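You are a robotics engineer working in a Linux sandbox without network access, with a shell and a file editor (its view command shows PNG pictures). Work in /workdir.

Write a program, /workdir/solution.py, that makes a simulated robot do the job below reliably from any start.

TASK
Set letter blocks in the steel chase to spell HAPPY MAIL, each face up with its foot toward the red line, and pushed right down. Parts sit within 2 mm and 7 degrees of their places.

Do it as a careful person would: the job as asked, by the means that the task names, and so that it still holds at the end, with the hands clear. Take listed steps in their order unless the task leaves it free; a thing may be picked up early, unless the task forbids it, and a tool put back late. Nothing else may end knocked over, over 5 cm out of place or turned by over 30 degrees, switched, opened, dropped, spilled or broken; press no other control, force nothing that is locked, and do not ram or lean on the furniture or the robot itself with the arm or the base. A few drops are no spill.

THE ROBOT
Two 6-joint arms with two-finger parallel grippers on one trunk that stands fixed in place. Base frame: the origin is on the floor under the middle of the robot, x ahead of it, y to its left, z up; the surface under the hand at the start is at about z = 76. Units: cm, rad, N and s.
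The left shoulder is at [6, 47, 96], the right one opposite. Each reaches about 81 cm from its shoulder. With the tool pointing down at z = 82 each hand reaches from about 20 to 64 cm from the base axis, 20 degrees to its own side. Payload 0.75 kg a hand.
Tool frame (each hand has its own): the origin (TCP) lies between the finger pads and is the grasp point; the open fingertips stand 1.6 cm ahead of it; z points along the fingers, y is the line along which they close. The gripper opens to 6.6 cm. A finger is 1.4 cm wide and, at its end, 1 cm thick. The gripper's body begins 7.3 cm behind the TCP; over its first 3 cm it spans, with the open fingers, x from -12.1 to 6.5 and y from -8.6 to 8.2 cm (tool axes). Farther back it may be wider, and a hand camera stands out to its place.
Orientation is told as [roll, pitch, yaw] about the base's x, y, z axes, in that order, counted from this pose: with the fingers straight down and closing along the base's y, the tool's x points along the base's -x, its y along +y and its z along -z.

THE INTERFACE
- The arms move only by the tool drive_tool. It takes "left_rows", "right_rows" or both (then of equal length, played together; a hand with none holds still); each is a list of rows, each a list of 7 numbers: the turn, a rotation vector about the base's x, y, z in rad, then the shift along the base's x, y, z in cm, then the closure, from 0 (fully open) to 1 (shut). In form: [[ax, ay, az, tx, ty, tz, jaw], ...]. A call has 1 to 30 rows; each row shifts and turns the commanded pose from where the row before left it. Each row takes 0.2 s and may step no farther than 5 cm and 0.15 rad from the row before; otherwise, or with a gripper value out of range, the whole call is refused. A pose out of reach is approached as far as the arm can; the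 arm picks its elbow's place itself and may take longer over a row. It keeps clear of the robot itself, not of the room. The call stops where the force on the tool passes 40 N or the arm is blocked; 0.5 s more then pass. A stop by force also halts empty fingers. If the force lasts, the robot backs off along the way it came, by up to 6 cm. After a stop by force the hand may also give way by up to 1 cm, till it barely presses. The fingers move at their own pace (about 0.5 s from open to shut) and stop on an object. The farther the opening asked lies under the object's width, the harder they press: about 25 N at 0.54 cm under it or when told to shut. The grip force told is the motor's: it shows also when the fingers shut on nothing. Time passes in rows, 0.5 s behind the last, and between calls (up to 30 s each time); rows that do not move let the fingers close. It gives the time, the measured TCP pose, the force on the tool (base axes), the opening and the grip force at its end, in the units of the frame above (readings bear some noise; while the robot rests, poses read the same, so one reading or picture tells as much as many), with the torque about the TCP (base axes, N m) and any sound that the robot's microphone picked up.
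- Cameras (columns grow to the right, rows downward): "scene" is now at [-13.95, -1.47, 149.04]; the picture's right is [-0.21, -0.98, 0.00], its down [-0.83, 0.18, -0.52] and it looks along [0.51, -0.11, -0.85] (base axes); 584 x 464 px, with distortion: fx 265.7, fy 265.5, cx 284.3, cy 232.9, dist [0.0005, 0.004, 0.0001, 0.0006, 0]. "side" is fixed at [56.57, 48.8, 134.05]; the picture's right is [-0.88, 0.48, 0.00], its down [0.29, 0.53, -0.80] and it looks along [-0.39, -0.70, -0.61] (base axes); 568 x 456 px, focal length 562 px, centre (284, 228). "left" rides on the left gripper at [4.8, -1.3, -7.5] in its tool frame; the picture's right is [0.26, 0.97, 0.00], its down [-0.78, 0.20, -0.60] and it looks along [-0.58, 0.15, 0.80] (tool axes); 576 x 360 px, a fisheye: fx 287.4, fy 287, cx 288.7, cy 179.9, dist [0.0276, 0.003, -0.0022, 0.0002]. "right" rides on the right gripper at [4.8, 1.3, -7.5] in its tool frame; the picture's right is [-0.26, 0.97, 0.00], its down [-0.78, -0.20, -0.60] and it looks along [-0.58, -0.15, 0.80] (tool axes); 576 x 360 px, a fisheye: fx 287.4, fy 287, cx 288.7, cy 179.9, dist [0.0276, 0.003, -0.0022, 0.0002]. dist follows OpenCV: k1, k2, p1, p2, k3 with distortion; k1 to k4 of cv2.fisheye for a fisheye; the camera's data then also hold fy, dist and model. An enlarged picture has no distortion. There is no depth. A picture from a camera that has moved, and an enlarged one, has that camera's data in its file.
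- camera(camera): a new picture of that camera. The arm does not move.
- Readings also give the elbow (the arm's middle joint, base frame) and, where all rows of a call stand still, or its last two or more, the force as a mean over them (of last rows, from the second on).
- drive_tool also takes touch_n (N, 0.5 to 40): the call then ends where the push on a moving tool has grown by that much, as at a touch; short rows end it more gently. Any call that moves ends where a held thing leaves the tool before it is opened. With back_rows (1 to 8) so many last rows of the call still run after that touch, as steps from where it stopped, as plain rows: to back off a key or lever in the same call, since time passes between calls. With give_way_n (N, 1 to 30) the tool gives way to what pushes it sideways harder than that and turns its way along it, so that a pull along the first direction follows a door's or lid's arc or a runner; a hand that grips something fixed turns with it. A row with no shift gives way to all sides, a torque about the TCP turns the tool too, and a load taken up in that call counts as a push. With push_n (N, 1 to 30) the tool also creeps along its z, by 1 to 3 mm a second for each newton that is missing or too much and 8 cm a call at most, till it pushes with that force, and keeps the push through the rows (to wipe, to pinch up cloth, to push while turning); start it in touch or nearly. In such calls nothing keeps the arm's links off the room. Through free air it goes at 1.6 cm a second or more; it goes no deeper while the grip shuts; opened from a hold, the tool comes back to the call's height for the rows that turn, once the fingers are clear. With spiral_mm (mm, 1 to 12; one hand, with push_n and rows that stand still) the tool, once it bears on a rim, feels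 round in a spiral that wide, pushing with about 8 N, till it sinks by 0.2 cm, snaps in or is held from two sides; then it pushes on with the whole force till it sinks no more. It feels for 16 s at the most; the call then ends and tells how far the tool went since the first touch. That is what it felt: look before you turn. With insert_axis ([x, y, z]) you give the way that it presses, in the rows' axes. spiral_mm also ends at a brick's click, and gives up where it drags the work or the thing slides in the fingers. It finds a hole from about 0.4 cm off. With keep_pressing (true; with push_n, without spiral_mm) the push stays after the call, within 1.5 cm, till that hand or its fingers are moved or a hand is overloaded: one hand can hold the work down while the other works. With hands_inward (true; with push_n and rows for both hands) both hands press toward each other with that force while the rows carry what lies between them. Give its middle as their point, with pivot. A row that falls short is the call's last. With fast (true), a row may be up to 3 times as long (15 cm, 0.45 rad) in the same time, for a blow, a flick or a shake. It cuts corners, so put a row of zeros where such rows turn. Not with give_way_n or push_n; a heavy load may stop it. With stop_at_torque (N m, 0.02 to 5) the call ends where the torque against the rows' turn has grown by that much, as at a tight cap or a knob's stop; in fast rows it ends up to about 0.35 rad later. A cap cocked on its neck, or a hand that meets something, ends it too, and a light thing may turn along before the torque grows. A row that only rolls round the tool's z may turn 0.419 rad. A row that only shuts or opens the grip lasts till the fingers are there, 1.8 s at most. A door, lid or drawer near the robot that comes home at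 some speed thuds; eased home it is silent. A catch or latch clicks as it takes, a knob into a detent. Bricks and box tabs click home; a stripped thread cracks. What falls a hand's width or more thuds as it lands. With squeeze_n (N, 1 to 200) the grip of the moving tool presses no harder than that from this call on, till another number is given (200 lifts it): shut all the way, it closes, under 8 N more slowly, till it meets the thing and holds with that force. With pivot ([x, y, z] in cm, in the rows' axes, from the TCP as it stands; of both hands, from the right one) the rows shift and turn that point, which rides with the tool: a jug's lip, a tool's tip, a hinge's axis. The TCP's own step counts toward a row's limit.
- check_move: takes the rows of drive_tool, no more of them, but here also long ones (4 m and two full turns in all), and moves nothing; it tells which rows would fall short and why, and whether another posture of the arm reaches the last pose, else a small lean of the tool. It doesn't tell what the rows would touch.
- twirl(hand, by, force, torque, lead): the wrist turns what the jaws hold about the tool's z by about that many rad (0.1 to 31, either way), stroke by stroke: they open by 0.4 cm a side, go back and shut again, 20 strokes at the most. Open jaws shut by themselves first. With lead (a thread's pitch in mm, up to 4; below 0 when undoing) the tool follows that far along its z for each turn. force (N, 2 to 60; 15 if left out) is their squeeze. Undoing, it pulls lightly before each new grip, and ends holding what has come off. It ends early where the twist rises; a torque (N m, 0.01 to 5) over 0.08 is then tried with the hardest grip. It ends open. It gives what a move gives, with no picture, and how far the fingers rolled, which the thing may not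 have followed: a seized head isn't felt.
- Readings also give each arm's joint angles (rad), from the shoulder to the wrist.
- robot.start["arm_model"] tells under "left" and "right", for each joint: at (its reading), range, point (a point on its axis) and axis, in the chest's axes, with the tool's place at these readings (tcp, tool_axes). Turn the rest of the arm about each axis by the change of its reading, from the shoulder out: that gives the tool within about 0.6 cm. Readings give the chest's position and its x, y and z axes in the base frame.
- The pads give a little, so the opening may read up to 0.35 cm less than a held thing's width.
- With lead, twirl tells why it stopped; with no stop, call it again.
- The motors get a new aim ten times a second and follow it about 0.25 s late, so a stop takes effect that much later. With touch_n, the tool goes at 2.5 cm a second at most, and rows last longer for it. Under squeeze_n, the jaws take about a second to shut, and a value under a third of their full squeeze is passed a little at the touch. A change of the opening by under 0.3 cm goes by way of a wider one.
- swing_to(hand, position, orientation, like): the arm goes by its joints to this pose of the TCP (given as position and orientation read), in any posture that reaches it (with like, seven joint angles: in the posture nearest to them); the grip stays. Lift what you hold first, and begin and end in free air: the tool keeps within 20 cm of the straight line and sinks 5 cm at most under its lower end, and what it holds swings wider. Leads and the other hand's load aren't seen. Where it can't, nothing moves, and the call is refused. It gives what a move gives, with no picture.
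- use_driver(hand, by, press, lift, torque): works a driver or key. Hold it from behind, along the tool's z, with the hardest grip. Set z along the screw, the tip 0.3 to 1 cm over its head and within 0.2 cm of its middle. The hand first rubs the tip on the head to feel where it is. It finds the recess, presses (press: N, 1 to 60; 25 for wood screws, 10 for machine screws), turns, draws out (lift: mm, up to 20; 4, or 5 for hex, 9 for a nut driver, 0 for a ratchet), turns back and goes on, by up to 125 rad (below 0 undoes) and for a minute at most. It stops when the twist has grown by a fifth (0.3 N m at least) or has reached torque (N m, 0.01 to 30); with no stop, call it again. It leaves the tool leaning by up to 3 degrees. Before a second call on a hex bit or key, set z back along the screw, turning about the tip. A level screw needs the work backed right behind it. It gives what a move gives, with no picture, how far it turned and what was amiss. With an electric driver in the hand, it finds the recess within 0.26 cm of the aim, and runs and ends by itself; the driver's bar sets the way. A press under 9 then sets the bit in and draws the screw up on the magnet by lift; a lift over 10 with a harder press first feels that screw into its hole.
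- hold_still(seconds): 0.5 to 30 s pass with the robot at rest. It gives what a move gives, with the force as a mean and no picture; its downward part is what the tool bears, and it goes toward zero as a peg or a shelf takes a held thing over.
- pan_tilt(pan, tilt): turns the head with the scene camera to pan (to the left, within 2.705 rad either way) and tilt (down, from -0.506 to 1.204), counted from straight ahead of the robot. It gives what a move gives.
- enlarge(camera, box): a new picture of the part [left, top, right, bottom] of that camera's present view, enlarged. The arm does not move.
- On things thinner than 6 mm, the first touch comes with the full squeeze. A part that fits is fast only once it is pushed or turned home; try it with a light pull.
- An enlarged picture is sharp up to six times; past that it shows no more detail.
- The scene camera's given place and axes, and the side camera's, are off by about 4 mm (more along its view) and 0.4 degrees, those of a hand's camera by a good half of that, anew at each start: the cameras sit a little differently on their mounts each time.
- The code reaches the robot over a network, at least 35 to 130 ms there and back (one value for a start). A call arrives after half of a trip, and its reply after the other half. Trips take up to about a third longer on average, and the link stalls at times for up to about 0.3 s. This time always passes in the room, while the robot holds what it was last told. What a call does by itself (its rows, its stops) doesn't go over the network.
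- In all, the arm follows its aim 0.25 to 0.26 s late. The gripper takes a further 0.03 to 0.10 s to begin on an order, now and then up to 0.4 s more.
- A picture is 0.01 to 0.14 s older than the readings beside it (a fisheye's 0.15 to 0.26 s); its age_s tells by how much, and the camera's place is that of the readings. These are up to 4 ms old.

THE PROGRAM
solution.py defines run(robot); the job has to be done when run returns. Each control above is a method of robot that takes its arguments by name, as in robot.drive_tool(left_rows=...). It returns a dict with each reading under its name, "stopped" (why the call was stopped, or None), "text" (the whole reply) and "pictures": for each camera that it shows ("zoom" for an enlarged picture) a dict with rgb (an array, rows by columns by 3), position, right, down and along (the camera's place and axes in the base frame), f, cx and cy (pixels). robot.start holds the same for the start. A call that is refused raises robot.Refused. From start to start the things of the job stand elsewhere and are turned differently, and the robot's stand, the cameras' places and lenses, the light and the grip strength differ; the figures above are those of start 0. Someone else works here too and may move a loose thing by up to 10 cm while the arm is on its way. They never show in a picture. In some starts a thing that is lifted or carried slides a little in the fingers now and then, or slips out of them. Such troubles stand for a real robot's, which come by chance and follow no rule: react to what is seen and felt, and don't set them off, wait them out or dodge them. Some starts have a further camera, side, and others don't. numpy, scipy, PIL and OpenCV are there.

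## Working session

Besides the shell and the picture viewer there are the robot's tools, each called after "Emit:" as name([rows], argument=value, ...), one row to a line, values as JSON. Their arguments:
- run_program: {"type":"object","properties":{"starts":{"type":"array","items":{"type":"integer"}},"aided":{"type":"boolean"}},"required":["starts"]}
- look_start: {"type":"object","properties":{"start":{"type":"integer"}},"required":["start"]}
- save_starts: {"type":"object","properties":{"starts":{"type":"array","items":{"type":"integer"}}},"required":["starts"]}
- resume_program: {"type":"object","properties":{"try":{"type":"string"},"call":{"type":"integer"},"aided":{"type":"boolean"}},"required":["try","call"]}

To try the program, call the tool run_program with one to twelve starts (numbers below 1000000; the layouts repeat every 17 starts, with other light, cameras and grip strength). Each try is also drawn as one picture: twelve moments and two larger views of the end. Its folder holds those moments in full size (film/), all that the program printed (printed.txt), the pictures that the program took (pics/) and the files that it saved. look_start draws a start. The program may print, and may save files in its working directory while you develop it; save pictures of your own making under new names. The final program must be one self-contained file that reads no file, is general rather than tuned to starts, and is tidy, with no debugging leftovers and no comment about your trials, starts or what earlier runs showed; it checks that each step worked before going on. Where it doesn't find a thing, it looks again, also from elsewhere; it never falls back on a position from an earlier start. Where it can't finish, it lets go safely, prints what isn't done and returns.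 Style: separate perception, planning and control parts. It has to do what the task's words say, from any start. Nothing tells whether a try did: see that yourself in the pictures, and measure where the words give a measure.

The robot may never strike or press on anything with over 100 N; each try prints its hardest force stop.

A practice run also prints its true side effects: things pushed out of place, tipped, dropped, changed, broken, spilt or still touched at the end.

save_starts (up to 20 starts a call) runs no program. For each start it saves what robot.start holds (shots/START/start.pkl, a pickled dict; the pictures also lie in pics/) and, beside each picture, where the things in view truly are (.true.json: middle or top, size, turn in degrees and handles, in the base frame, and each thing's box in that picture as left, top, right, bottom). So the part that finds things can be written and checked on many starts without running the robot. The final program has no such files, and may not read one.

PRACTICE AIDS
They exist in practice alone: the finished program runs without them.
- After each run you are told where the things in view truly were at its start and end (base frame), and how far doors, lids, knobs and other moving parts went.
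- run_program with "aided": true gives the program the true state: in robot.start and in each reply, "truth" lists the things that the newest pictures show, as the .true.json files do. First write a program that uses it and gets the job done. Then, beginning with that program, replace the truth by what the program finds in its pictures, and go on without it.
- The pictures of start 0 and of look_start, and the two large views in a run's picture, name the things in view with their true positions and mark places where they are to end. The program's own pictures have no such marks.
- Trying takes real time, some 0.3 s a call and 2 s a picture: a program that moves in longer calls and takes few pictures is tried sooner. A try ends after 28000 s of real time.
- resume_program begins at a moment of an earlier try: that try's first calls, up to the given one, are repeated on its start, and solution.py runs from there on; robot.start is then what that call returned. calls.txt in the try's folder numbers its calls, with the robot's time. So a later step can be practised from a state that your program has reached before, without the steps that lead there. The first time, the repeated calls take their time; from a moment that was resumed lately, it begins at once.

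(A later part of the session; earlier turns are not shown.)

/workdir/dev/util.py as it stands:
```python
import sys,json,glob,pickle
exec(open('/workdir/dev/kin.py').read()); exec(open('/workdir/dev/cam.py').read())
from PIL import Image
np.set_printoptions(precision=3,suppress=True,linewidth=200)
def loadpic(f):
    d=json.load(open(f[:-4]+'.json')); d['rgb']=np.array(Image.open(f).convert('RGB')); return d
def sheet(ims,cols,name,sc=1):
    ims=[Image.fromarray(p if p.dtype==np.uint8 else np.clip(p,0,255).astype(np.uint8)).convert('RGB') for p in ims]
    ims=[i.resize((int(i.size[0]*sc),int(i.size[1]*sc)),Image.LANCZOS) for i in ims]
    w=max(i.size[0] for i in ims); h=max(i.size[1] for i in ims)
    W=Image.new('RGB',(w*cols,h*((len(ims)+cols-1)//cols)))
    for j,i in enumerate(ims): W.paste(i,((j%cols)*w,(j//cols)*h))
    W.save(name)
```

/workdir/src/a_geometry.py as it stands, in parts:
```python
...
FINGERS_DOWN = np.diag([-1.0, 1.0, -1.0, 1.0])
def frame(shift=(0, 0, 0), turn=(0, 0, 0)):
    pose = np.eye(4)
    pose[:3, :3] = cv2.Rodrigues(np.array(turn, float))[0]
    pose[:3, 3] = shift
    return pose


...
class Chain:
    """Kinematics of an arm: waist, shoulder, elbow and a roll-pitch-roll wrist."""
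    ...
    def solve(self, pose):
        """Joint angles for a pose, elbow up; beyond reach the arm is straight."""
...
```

```bash
cd /workdir; cat runs/007_start0/printed.txt | head -48; head -3 runs/007_start0/calls.txt
```

```text
{'limits': array([[-3.1,  3.1],
       [-1.8,  1.2],
       [ 0. ,  3.1],
       [-3.1,  3.1],
       [-1.8,  2.2],
       [-3.1,  3.1]]), 'shoulder': array([  6., -47.,  96.]), 'upper': np.float64(30.583240508487652), 'crank': np.float64(0.19583021016660213), 'fore': np.float64(30.00133330370502), 'hand': np.float64(19.9718076297565)}
[-0.3 -0.3 -0.1 -0.5 -2.3  0.7]
time_s: 1.5
left_position: [33.68, 10.85, 102.39]
left_orientation: [0.009, 0.009, 0.0]
left_force: [2.5, -4.0, 2.5]
left_moment: [0.28, 0.14, 0.0]
left_opening: 6.59
left_gripper_force: 0.2
left_joint angles: [0.916, 0.347, 0.0, 1.22, 0.002, 1.59, 0.915]
left_elbow: [15.56, 34.21, 122.17]
right_pos
swing [ -2.8 -26.5   5.3  -3.4   3.4   0.5]
0 t2.3 lag [  0.  -24.1   1.8  -3.4   3.5   2.3] q [-0.  24.1 -1.8  3.4 -3.5 -2.3] mm [ 2.9  0.9 -5.8]
- t3.4 lag [ -2.5 -22.4  -2.3  -5.9  11.4  -2.2] q [-37.5 -17.6  42.3 -34.1  28.6 -37.8] mm [-15.8 -17.2  -7.7]
+ t4.6 lag [  4.6  -0.5 -11.4   6.7 -10.2   1.2] q [ 35.4  40.5 -28.6  33.3 -29.8  38.8] mm [13.9 17.5 -2.1]
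- t5.7 lag [  2.6 -24.6   2.4  -4.7   5.1   5. ] q [-42.6 -15.4  37.6 -35.3  34.9 -45. ] mm [-15.8 -18.7  -6.8]
+ t6.9 lag [ -0.9   4.8 -17.2   6.8  -9.5  -2.3] q [ 40.9  35.2 -22.8  33.2 -30.5  42.3] mm [12.1 18.8 -2.4]
- t8.1 lag [ -2.8 -22.1   0.7  -5.2   5.9  -5.4] q [-37.2 -17.9  39.3 -34.8  34.1 -34.6] mm [-16.2 -17.3  -6.7]
+ t9.2 lag [  9.    2.6 -17.3   3.8  -5.3   9.1] q [ 31.   37.4 -22.7  36.2 -34.7  30.9] mm [13.4 16.8 -3. ]
s t9.9 lag [  6.6   1.2 -14.4   3.1  -5.2   4.9] q [ 34.4  39.8 -26.6  37.9 -35.8  36.1] mm [14.5 18.2 -2.5]
s t10.7 lag [  7.5   0.4 -14.8   4.1  -5.1   5.8] q [ 34.5  41.6 -27.2  37.9 -36.9  36.2] mm [15.  18.3 -2.8]
s t11.4 lag [  1.5  -1.7 -13.6   5.3  -4.9  -0.2] q [ 41.5  44.7 -29.4  37.7 -38.1  43.2] mm [15.7 20.3 -3. ]
s t12.2 lag [ 1.  -2.6 -9.2  6.4 -8.4  1.2] q [ 43.   46.6 -34.8  37.6 -35.6  42.8] mm [16.5 20.8 -1.9]
s t13.0 lag [ 0.5 -1.7 -9.8  7.7 -7.7  0.8] q [ 44.5  46.7 -35.2  37.3 -37.3  44.2] mm [16.9 21.2 -1.8]
s t13.7 lag [  1.5  -0.7 -10.8   0.3  -2.6   3. ] q [ 44.5  46.7 -35.2  45.7 -43.4  43. ] mm [17.9 23.  -1.7]
s t14.5 lag [  2.6  -0.4 -10.9   1.3  -3.9   4.1] q [ 44.4  47.4 -36.1  45.7 -43.1  42.9] mm [18.1 23.  -1.6]
s t15.2 lag [  3.4   2.  -12.5   2.7  -1.7   6. ] q [ 44.6  46.  -35.5  45.3 -46.3  42. ] mm [18.5 23.  -1.4]
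s t16.0 lag [  4.1   2.6 -12.9   3.8  -3.    6.7] q [ 44.9  46.4 -36.1  45.2 -46.   42.3] mm [18.6 23.1 -1.3]
s t16.7 lag [  3.3   0.6 -12.5   4.6  -4.4   5.9] q [ 46.7  49.4 -37.5  45.4 -45.6  44.1] mm [19.  23.7 -1.7]
s t17.5 lag [  1.5   0.9 -13.8   5.7  -4.2   4.1] q [ 49.5  50.1 -37.2  45.3 -46.8  46.9] mm [19.1 24.5 -2. ]
s t18.2 lag [  3.8   2.7 -15.3   4.9  -3.3   6.7] q [ 48.2  49.3 -36.7  47.1 -48.7  45.3] mm [19.3 24.5 -1.9]
s t19.0 lag [  2.2   1.7 -15.1   5.7  -5.4   5.1] q [ 50.8  51.3 -37.9  47.3 -47.6  47.9] mm [19.4 25.3 -2.1]
s t19.7 lag [  2.4   2.4 -15.1   0.4  -1.1   5.4] q [ 51.6  51.6 -38.9  53.6 -52.9  48.6] mm [20.5 26.9 -1.8]
back t20.5 lag [  4.  -11.2  -7.5  -5.8  12.    7. ] q [ 36.   51.2 -32.5  45.8 -52.   33. ] mm [19.7 20.8 -3.7]
h t22.0 lag [  5.5 -11.7  -7.5  -4.3   8.4   7.1] q [ 34.5  51.7 -32.5  44.3 -48.4  32.9] mm [19.1 20.  -3.9]
h t23.6 lag [  5.9 -11.7  -7.9  -4.4   7.7   7.5] q [ 34.1  51.7 -32.1  44.4 -47.7  32.5] mm [18.9 19.9 -4. ]
h t25.1 lag [  6.1 -10.7  -9.4  -4.4   8.2   7.7] q [ 33.9  50.7 -30.6  44.4 -48.2  32.3] mm [18.6 19.8 -4.2]
time_s: 26.8
left_position: [33.68, 10.89, 102.3]
left_orientation: [0.009, 0.01, 0.0]
left_force: [1.3, -1.9, 0.2]
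left_moment: [0.09, 0.04, -0.01]
1 1.5 s swing_to
2 2.3 s drive_tool
3 3.4 s drive_tool
```

```bash
cd /workdir; cat > dev/x1.py <<'E'

def run(robot):
    np.set_printoptions(precision=1,suppress=True,linewidth=220)
    side='right'; K=Chain(robot.start,side)
    pos=[32,-45,104]
    T=frame(pos)@FINGERS_DOWN; q0=K.solve(T)
    r=robot.swing_to(hand=side,position=pos,orientation=[0,0,0],like=np.insert(q0,2,0).tolist())
    c=np.zeros(6)
    def mv(d,tag,n=1,hold=0):
        d=np.array(d,float); c[:]+=d
        r=robot.drive_tool(right_rows=[[*(d/n),0]]*n+[[0]*7]*hold)
        print(tag,'cmd',c*[1e3,1e3,1e3,10,10,10],'mm',(np.array(r['right_position'])-pos)*10,'o',np.array(r['right_orientation'])*1e3,'q',(np.array(r['right_joint angles'])[K.JOINTS]-q0)*1e3)
    for i in range(22): mv([0,0,0,0,0.03,0],'y')
    for i in range(4): mv([0,0,0,0,0,0],'0')
    for i in range(8): mv([0,0,0,0,1e-4,0],'eps')
    for i in range(5):
        mv([0,0,0,0,-1,0],'-');mv([0,0,0,0,1,0],'+')
    for i in range(3):
        mv([0,0,0,0,-1,0],'-5',5,2);mv([0,0,0,0,1,0],'+5',5,2)
    for i in range(16): mv([0,0,0.002,0,0,0],'yaw')
    for i in range(16): mv([0.002,0,0,0,0.04,0],'roll')
E
cat src/a_geometry.py dev/x1.py > solution.py
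```

```text
(no output)
```

Emit:
run_program(starts=[0], aided=true)

```text
start 0: the program ran to its end; ended at 71 s after 83 calls; force stops 0; side effects: none; picture: runs/008_start0/film.png
truly, at the start (base frame, cm): letter h block middle [44.0, -6.0, 77.6], turned -94.0 degrees; letter a block middle [39.0, -17.0, 77.6], turned 175.0 degrees; letter p block middle [38.5, -0.6, 77.6], turned -1.0 degrees; letter p block middle [43.9, -15.4, 77.6], turned -89.0 degrees; letter y block middle [36.6, -6.6, 77.6], turned -162.0 degrees; letter m block middle [32.6, -35.7, 77.2], turned -93.0 degrees; letter a block middle [44.5, 11.0, 77.6], turned -151.0 degrees; letter i block middle [43.7, 4.9, 77.6], turned -88.0 degrees; letter l block middle [38.1, 9.9, 77.6], turned -81.0 degrees; letter e block middle [38.8, -11.4, 77.6], turned -76.0 degrees; letter t block middle [44.5, -22.1, 77.6], turned -79.0 degrees; letter r block middle [44.2, -11.5, 77.6], turned -99.0 degrees; steel chase middle [29.2, -9.0, 76.7], turned -90.0 degrees; type tray middle [41.3, -6.1, 76.5], turned -88.0 degrees; letter o block middle [38.3, 4.6, 77.6], turned -93.0 degrees; letter s block middle [43.9, -0.7, 77.6], turned -99.0 degrees
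truly, at the end (base frame, cm): letter h block middle [44.0, -6.0, 77.6], turned -94.0 degrees; letter a block middle [39.0, -17.0, 77.6], turned 175.0 degrees; letter p block middle [38.5, -0.6, 77.6], turned -1.0 degrees; letter p block middle [43.9, -15.4, 77.6], turned -89.0 degrees; letter y block middle [36.6, -6.6, 77.6], turned -162.0 degrees; letter m block middle [32.6, -35.7, 77.2], turned -93.0 degrees; letter a block middle [44.5, 11.0, 77.6], turned -151.0 degrees; letter i block middle [43.7, 4.9, 77.6], turned -88.0 degrees; letter l block middle [38.1, 9.9, 77.6], turned -81.0 degrees; letter o block middle [38.3, 4.6, 77.6], turned -93.0 degrees; letter s block middle [43.9, -0.7, 77.6], turned -99.0 degrees; type tray middle [41.3, -6.1, 76.5], turned -88.0 degrees; steel chase middle [29.2, -9.0, 76.7], turned -90.0 degrees; gift tag middle [55.0, 8.0, 76.0], turned 12.0 degrees; letter e block middle [38.8, -11.4, 77.6], turned -76.0 degrees; gift tag middle [54.0, 0.0, 76.0], turned -5.0 degrees
   0.   6.6  0. ] mm [-0.5  6.  -5.3] o [-1. 16. 16.] q [24.3 12.1  5.7  0.  -0.3  7.3]
yaw cmd [ 0.   0.  22.   0.   6.6  0. ] mm [-0.5  6.  -5.2] o [-1. 16. 16.] q [24.3 12.1  5.7  0.  -0.3  7.3]
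yaw cmd [ 0.   0.  24.   0.   6.6  0. ] mm [-0.3  5.9 -5.2] o [-2. 16. 24.] q [22.3 12.1  5.7  0.  -2.3 -1.7]
yaw cmd [ 0.   0.  26.   0.   6.6  0. ] mm [-0.3  5.9 -5.2] o [-2. 16. 26.] q [22.3 12.1  5.7  0.  -2.3 -3.7]
yaw cmd [ 0.   0.  28.   0.   6.6  0. ] mm [-0.2  5.9 -5.2] o [-2. 16. 26.] q [22.3 12.1  5.7  0.  -2.3 -3.7]
yaw cmd [ 0.   0.  30.   0.   6.6  0. ] mm [-0.2  6.  -5.2] o [-2. 14. 26.] q [22.3 12.1  5.7  0.  -2.3 -3.7]
yaw cmd [ 0.   0.  32.   0.   6.6  0. ] mm [-0.2  6.  -5.2] o [-2. 14. 26.] q [22.3 12.1  5.7  0.  -2.3 -3.7]
roll cmd [ 2.  0. 32.  0.  7.  0.] mm [-0.2  6.  -5.1] o [-2. 14. 26.] q [22.3 12.1  5.7  0.  -2.3 -3.7]
roll cmd [ 4.   0.  32.   0.   7.4  0. ] mm [-0.1  6.  -5. ] o [-2. 14. 26.] q [22.3 12.1  5.7  0.  -2.3 -3.7]
roll cmd [ 6.   0.  32.   0.   7.8  0. ] mm [-0.5  6.7 -5. ] o [-2. 14. 26.] q [26.3 12.1  5.7  0.  -2.3  0.3]
roll cmd [ 8.   0.  32.   0.   8.2  0. ] mm [-1.   7.4 -4.8] o [ 2. 17. 33.] q [26.3 12.1  5.7  3.  -0.3 -6.7]
roll cmd [10.   0.  32.   0.   8.6  0. ] mm [-0.9  7.7 -4.7] o [ 2. 15. 33.] q [28.3 12.1  5.7  3.   0.7 -6.7]
roll cmd [12.  0. 32.  0.  9.  0.] mm [-0.9  8.2 -4.6] o [ 2. 15. 35.] q [28.3 12.1  4.7  3.   0.7 -6.7]
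roll cmd [14.   0.  32.   0.   9.4  0. ] mm [-1.   9.4 -4.5] o [11. 16. 34.] q [28.3 12.1  4.7 10.   0.7 -8.7]
roll cmd [16.   0.  32.   0.   9.8  0. ] mm [-1.   9.4 -4.5] o [11. 16. 34.] q [28.3 10.1  4.7 10.  -0.3 -8.7]
roll cmd [18.   0.  32.   0.  10.2  0. ] mm [-0.7  9.5 -4.5] o [11. 14. 34.] q [28.3 10.1  4.7 10.  -0.3 -8.7]
roll cmd [20.   0.  32.   0.  10.6  0. ] mm [-0.5  9.7 -4.5] o [10. 12. 35.] q [28.3 10.1  4.7 10.  -2.3 -8.7]
roll cmd [22.  0. 32.  0. 11.  0.] mm [-0.7 10.3 -4.4] o [14. 14. 28.] q [28.3 10.1  4.7 14.  -2.3 -1.7]
roll cmd [24.   0.  32.   0.  11.4  0. ] mm [-0.8 10.6 -4.3] o [14. 14. 30.] q [29.3 10.1  4.7 16.  -0.3 -1.7]
roll cmd [26.   0.  32.   0.  11.8  0. ] mm [-0.7 12.  -4. ] o [25. 16. 30.] q [26.3 10.1  4.7 26.  -0.3 -6.7]
roll cmd [28.   0.  32.   0.  12.2  0. ] mm [-0.6 11.9 -3.9] o [26. 16. 30.] q [24.3 10.1  4.7 26.  -0.3 -8.7]
roll cmd [30.   0.  32.   0.  12.6  0. ] mm [-0.6 11.9 -3.9] o [26. 16. 30.] q [24.3 10.1  4.7 26.  -0.3 -6.7]
roll cmd [32.  0. 32.  0. 13.  0.] mm [-0.6 11.9 -3.9] o [26. 16. 30.] q [24.3 10.1  4.7 26.  -0.3 -6.7]
```

```bash
cd /workdir; cat runs/008_start0/printed.txt | sed 's/  */ /g' | head -70
```

```text
y cmd [0. 0. 0. 0. 0.3 0. ] mm [ 2.6 0.3 -6. ] o [-2. 17. 2.] q [ 0.3 23.1 0.7 0. -4.3 -1.7]
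y cmd [0. 0. 0. 0. 0.6 0. ] mm [ 2.5 0.3 -6. ] o [-2. 17. 2.] q [ 0.3 21.1 0.7 0. -4.3 -1.7]
y cmd [0. 0. 0. 0. 0.9 0. ] mm [ 2.3 0.6 -6. ] o [-2. 17. 2.] q [ 2.3 21.1 0.7 0. -4.3 0.3]
y cmd [0. 0. 0. 0. 1.2 0. ] mm [ 2.2 0.6 -6.1] o [-2. 17. 2.] q [ 2.3 21.1 2.7 0. -4.3 0.3]
y cmd [0. 0. 0. 0. 1.5 0. ] mm [ 2.1 0.8 -6.2] o [-2. 19. 2.] q [ 2.3 21.1 2.7 0. -4.3 0.3]
y cmd [0. 0. 0. 0. 1.8 0. ] mm [ 1.8 2.1 -6.4] o [-2. 19. 2.] q [ 7.3 21.1 2.7 0. -4.3 5.3]
y cmd [0. 0. 0. 0. 2.1 0. ] mm [ 1.7 2.2 -6.4] o [-2. 19. 2.] q [ 7.3 21.1 2.7 0. -4.3 5.3]
y cmd [0. 0. 0. 0. 2.4 0. ] mm [ 1.4 2.2 -6.4] o [-2. 19. 2.] q [ 7.3 21.1 2.7 0. -2.3 5.3]
y cmd [0. 0. 0. 0. 2.7 0. ] mm [ 1.4 2.2 -6.4] o [-2. 19. 2.] q [ 7.3 21.1 2.7 0. -2.3 5.3]
y cmd [0. 0. 0. 0. 3. 0.] mm [ 1.2 2.8 -6.4] o [-2. 19. 2.] q [12.3 19.1 2.7 0. -2.3 9.3]
y cmd [0. 0. 0. 0. 3.3 0. ] mm [ 1.1 2.9 -6.4] o [-2. 21. 2.] q [12.3 19.1 2.7 0. -2.3 9.3]
y cmd [0. 0. 0. 0. 3.6 0. ] mm [ 1. 2.9 -6.4] o [-2. 21. 2.] q [12.3 19.1 2.7 0. -2.3 9.3]
y cmd [0. 0. 0. 0. 3.9 0. ] mm [ 1. 2.9 -6.3] o [-2. 21. 2.] q [12.3 19.1 2.7 0. -0.3 9.3]
y cmd [0. 0. 0. 0. 4.2 0. ] mm [ 0.7 3.8 -6.1] o [-2. 19. 2.] q [14.3 19.1 2.7 0. -0.3 12.3]
y cmd [0. 0. 0. 0. 4.5 0. ] mm [ 0.8 4.5 -6.2] o [-2. 19. 2.] q [17.3 19.1 2.7 0. -0.3 14.3]
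y cmd [0. 0. 0. 0. 4.8 0. ] mm [ 0.8 4.6 -6.2] o [-3. 19. 2.] q [17.3 19.1 2.7 0. -0.3 14.3]
y cmd [0. 0. 0. 0. 5.1 0. ] mm [ 0.6 5.1 -6. ] o [-3. 19. 2.] q [21.3 19.1 2.7 0. -0.3 17.3]
y cmd [0. 0. 0. 0. 5.4 0. ] mm [ 0.6 5.2 -5.9] o [-3. 19. 2.] q [21.3 19.1 2.7 0. -0.3 17.3]
y cmd [0. 0. 0. 0. 5.7 0. ] mm [ 0.6 5.2 -5.9] o [-3. 19. 4.] q [21.3 19.1 2.7 0. -0.3 17.3]
y cmd [0. 0. 0. 0. 6. 0.] mm [ 0.6 5.2 -5.9] o [-3. 19. 4.] q [21.3 17.1 2.7 -2. -0.3 17.3]
y cmd [0. 0. 0. 0. 6.3 0. ] mm [ 0.5 5.2 -5.8] o [-3. 19. 4.] q [21.3 17.1 2.7 -2. -0.3 17.3]
y cmd [0. 0. 0. 0. 6.6 0. ] mm [ 0.7 5.8 -5.8] o [-3. 19. 2.] q [22.3 17.1 2.7 -2. -0.3 19.3]
0 cmd [0. 0. 0. 0. 6.6 0. ] mm [ 0.7 5.8 -5.7] o [-3. 19. 4.] q [22.3 17.1 2.7 -2. -0.3 19.3]
0 cmd [0. 0. 0. 0. 6.6 0. ] mm [ 0.6 5.8 -5.7] o [-3. 19. 4.] q [22.3 17.1 2.7 -2. -0.3 19.3]
0 cmd [0. 0. 0. 0. 6.6 0. ] mm [ 0.6 5.9 -5.8] o [-3. 19. 4.] q [22.3 17.1 4.7 -2. -0.3 19.3]
0 cmd [0. 0. 0. 0. 6.6 0. ] mm [ 0.5 5.9 -5.8] o [-3. 19. 4.] q [22.3 17.1 4.7 -2. -0.3 19.3]
eps cmd [0. 0. 0. 0. 6.6 0. ] mm [ 0.5 5.9 -5.8] o [-3. 19. 4.] q [22.3 17.1 4.7 -2. -0.3 19.3]
eps cmd [0. 0. 0. 0. 6.6 0. ] mm [ 0.5 5.9 -5.8] o [-3. 19. 4.] q [22.3 17.1 4.7 -2. -0.3 19.3]
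eps cmd [0. 0. 0. 0. 6.6 0. ] mm [ 0.4 5.9 -5.9] o [-3. 19. 4.] q [22.3 17.1 4.7 -2. -2.3 19.3]
eps cmd [0. 0. 0. 0. 6.6 0. ] mm [ 0.4 5.9 -5.9] o [-3. 19. 4.] q [24.3 17.1 4.7 -2. -2.3 19.3]
eps cmd [0. 0. 0. 0. 6.6 0. ] mm [ 0.4 5.9 -5.9] o [-3. 19. 4.] q [24.3 17.1 4.7 -2. -2.3 19.3]
eps cmd [0. 0. 0. 0. 6.6 0. ] mm [ 0.3 5.9 -5.9] o [-3. 19. 4.] q [24.3 17.1 4.7 -2. -2.3 19.3]
eps cmd [0. 0. 0. 0. 6.6 0. ] mm [ 0.3 5.9 -5.9] o [-3. 19. 4.] q [24.3 17.1 4.7 -2. -2.3 19.3]
eps cmd [0. 0. 0. 0. 6.6 0. ] mm [ 0.3 5.9 -5.9] o [-3. 19. 4.] q [24.3 16.1 4.7 -2. -2.3 19.3]
- cmd [ 0. 0. 0. 0. -3.4 0. ] mm [ 0.9 -2.1 -5.8] o [-3. 19. 2.] q [ -6.7 16.1 4.7 -2. -2.3 -10.7]
+ cmd [0. 0. 0. 0. 6.6 0. ] mm [ 0.2 5.8 -5.7] o [-4. 18. 1.] q [22.3 16.1 4.7 -2. -2.3 21.3]
- cmd [ 0. 0. 0. 0. -3.4 0. ] mm [ 1. -1.9 -5.6] o [-4. 18. 1.] q [ -6.7 16.1 4.7 -2. -2.3 -10.7]
+ cmd [0. 0. 0. 0. 6.6 0. ] mm [ 0.1 6.3 -5.7] o [-4. 18. 1.] q [24.3 16.1 4.7 -2. -2.3 22.3]
- cmd [ 0. 0. 0. 0. -3.4 0. ] mm [ 0.8 -1.4 -5.6] o [-4. 18. 1.] q [-4.7 16.1 4.7 -2. -0.3 -8.7]
+ cmd [0. 0. 0. 0. 6.6 0. ] mm [ 0.4 4.9 -5.6] o [-4. 18. 1.] q [19.3 16.1 4.7 -2. -0.3 17.3]
- cmd [ 0. 0. 0. 0. -3.4 0. ] mm [ 0.8 -2.9 -5.5] o [-4. 18. 1.] q [-10.7 16.1 4.7 -2. -0.3 -13.7]
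+ cmd [0. 0. 0. 0. 6.6 0. ] mm [ 0.1 5.7 -5.7] o [-4. 18. 1.] q [22.3 16.1 4.7 -2. -0.3 19.3]
- cmd [ 0. 0. 0. 0. -3.4 0. ] mm [ 0.7 -2.3 -5.6] o [-4. 18. 1.] q [ -6.7 16.1 4.7 -2. -0.3 -10.7]
+ cmd [0. 0. 0. 0. 6.6 0. ] mm [-0.1 5.4 -5.6] o [-4. 18. 1.] q [22.3 16.1 5.7 -2. -0.3 19.3]
-5 cmd [ 0. 0. 0. 0. -3.4 0. ] mm [ 0.3 -2.3 -5.4] o [-4. 18. 1.] q [ -6.7 14.1 5.7 -2. -0.3 -10.7]
+5 cmd [0. 0. 0. 0. 6.6 0. ] mm [-0.4 5.8 -5.5] o [-4. 18. 3.] q [24.3 14.1 5.7 -2. -0.3 21.3]
-5 cmd [ 0. 0. 0. 0. -3.4 0. ] mm [ 0.1 -2.3 -5.6] o [-4. 18. 1.] q [ -8.7 14.1 5.7 -2. -0.3 -10.7]
+5 cmd [0. 0. 0. 0. 6.6 0. ] mm [-0.6 5.5 -5.6] o [-4. 18. 3.] q [22.3 14.1 5.7 -2. -0.3 19.3]
-5 cmd [ 0. 0. 0. 0. -3.4 0. ] mm [ 0.1 -2.5 -5.5] o [-4. 18. 1.] q [ -8.7 14.1 5.7 -2. -0.3 -10.7]
+5 cmd [0. 0. 0. 0. 6.6 0. ] mm [-0.4 5.3 -5.4] o [-4. 18. 3.] q [22.3 12.1 5.7 -2. -0.3 19.3]
yaw cmd [0. 0. 2. 0. 6.6 0. ] mm [-0.4 5.3 -5.4] o [-4. 18. 3.] q [22.3 12.1 5.7 -2. -0.3 19.3]
yaw cmd [0. 0. 4. 0. 6.6 0. ] mm [-0.4 5.7 -5.3] o [-4. 18. 3.] q [24.3 12.1 5.7 -2. -0.3 21.3]
yaw cmd [0. 0. 6. 0. 6.6 0. ] mm [-0.5 5.8 -5.3] o [-4. 18. 3.] q [24.3 12.1 5.7 -2. -0.3 21.3]
yaw cmd [0. 0. 8. 0. 6.6 0. ] mm [-0.5 5.8 -5.3] o [-4. 18. 3.] q [24.3 12.1 5.7 -2. -0.3 21.3]
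yaw cmd [ 0. 0. 10. 0. 6.6 0. ] mm [-0.4 5.9 -5.3] o [-4. 17. 9.] q [24.3 12.1 5.7 -2. -0.3 16.3]
yaw cmd [ 0. 0. 12. 0. 6.6 0. ] mm [-0.4 5.9 -5.3] o [-4. 17. 9.] q [24.3 12.1 5.7 -2. -0.3 16.3]
yaw cmd [ 0. 0. 14. 0. 6.6 0. ] mm [-0.5 5.9 -5.3] o [-4. 15. 9.] q [24.3 12.1 5.7 -2. -0.3 16.3]
yaw cmd [ 0. 0. 16. 0. 6.6 0. ] mm [-0.5 6. -5.3] o [-4. 15. 9.] q [24.3 12.1 5.7 -2. -0.3 16.3]
yaw cmd [ 0. 0. 18. 0. 6.6 0. ] mm [-0.5 6.1 -5.3] o [-2. 16. 12.] q [24.3 12.1 5.7 0. -0.3 10.3]
yaw cmd [ 0. 0. 20. 0. 6.6 0. ] mm [-0.5 6. -5.3] o [-1. 16. 16.] q [24.3 12.1 5.7 0. -0.3 7.3]
yaw cmd [ 0. 0. 22. 0. 6.6 0. ] mm [-0.5 6. -5.2] o [-1. 16. 16.] q [24.3 12.1 5.7 0. -0.3 7.3]
yaw cmd [ 0. 0. 24. 0. 6.6 0. ] mm [-0.3 5.9 -5.2] o [-2. 16. 24.] q [22.3 12.1 5.7 0. -2.3 -1.7]
yaw cmd [ 0. 0. 26. 0. 6.6 0. ] mm [-0.3 5.9 -5.2] o [-2. 16. 26.] q [22.3 12.1 5.7 0. -2.3 -3.7]
yaw cmd [ 0. 0. 28. 0. 6.6 0. ] mm [-0.2 5.9 -5.2] o [-2. 16. 26.] q [22.3 12.1 5.7 0. -2.3 -3.7]
yaw cmd [ 0. 0. 30. 0. 6.6 0. ] mm [-0.2 6. -5.2] o [-2. 14. 26.] q [22.3 12.1 5.7 0. -2.3 -3.7]
yaw cmd [ 0. 0. 32. 0. 6.6 0. ] mm [-0.2 6. -5.2] o [-2. 14. 26.] q [22.3 12.1 5.7 0. -2.3 -3.7]
roll cmd [ 2. 0. 32. 0. 7. 0.] mm [-0.2 6. -5.1] o [-2. 14. 26.] q [22.3 12.1 5.7 0. -2.3 -3.7]
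roll cmd [ 4. 0. 32. 0. 7.4 0. ] mm [-0.1 6. -5. ] o [-2. 14. 26.] q [22.3 12.1 5.7 0. -2.3 -3.7]
roll cmd [ 6. 0. 32. 0. 7.8 0. ] mm [-0.5 6.7 -5. ] o [-2. 14. 26.] q [26.3 12.1 5.7 0. -2.3 0.3]
roll cmd [ 8. 0. 32. 0. 8.2 0. ] mm [-1. 7.4 -4.8] o [ 2. 17. 33.] q [26.3 12.1 5.7 3. -0.3 -6.7]
```

```bash
cd /workdir; cat > dev/t1.py <<'E'
exec(open('/workdir/dev/util.py').read())
log,st=pickle.load(open('runs/005_start14/log.pkl','rb'))
chz=[l for l in log if l[0]=='chasez']
for l in chz: print(l[2]['right_position'],l[2]['right_orientation'])
g=lambda a:(255*(a/255.)**.7).astype(np.uint8)
sheet([g(chz[i][3]['rgb']) for i in (3,4,5,6,7,9)],3,'pics/a.png',1.0)
E
python3 dev/t1.py
```

```text
[30.15, -9.18, 88.53] [0.0, -0.002, 0.0]
[29.77, -17.34, 82.51] [-0.021, 0.015, -0.002]
[29.86, -9.52, 83.31] [-0.001, -0.002, 0.0]
[29.83, -2.42, 83.2] [-0.003, -0.002, 0.0]
[29.77, -2.23, 83.14] [0.016, 0.005, 1.571]
[29.87, -9.43, 80.87] [0.033, 0.03, 1.571]
[29.61, -17.3, 81.33] [0.033, 0.024, 1.573]
[29.73, -20.29, 81.54] [0.035, 0.021, 1.571]
[29.61, -17.6, 85.08] [0.037, 0.024, 1.573]
[28.96, -12.24, 86.24] [0.019, -0.014, 3.135]
```

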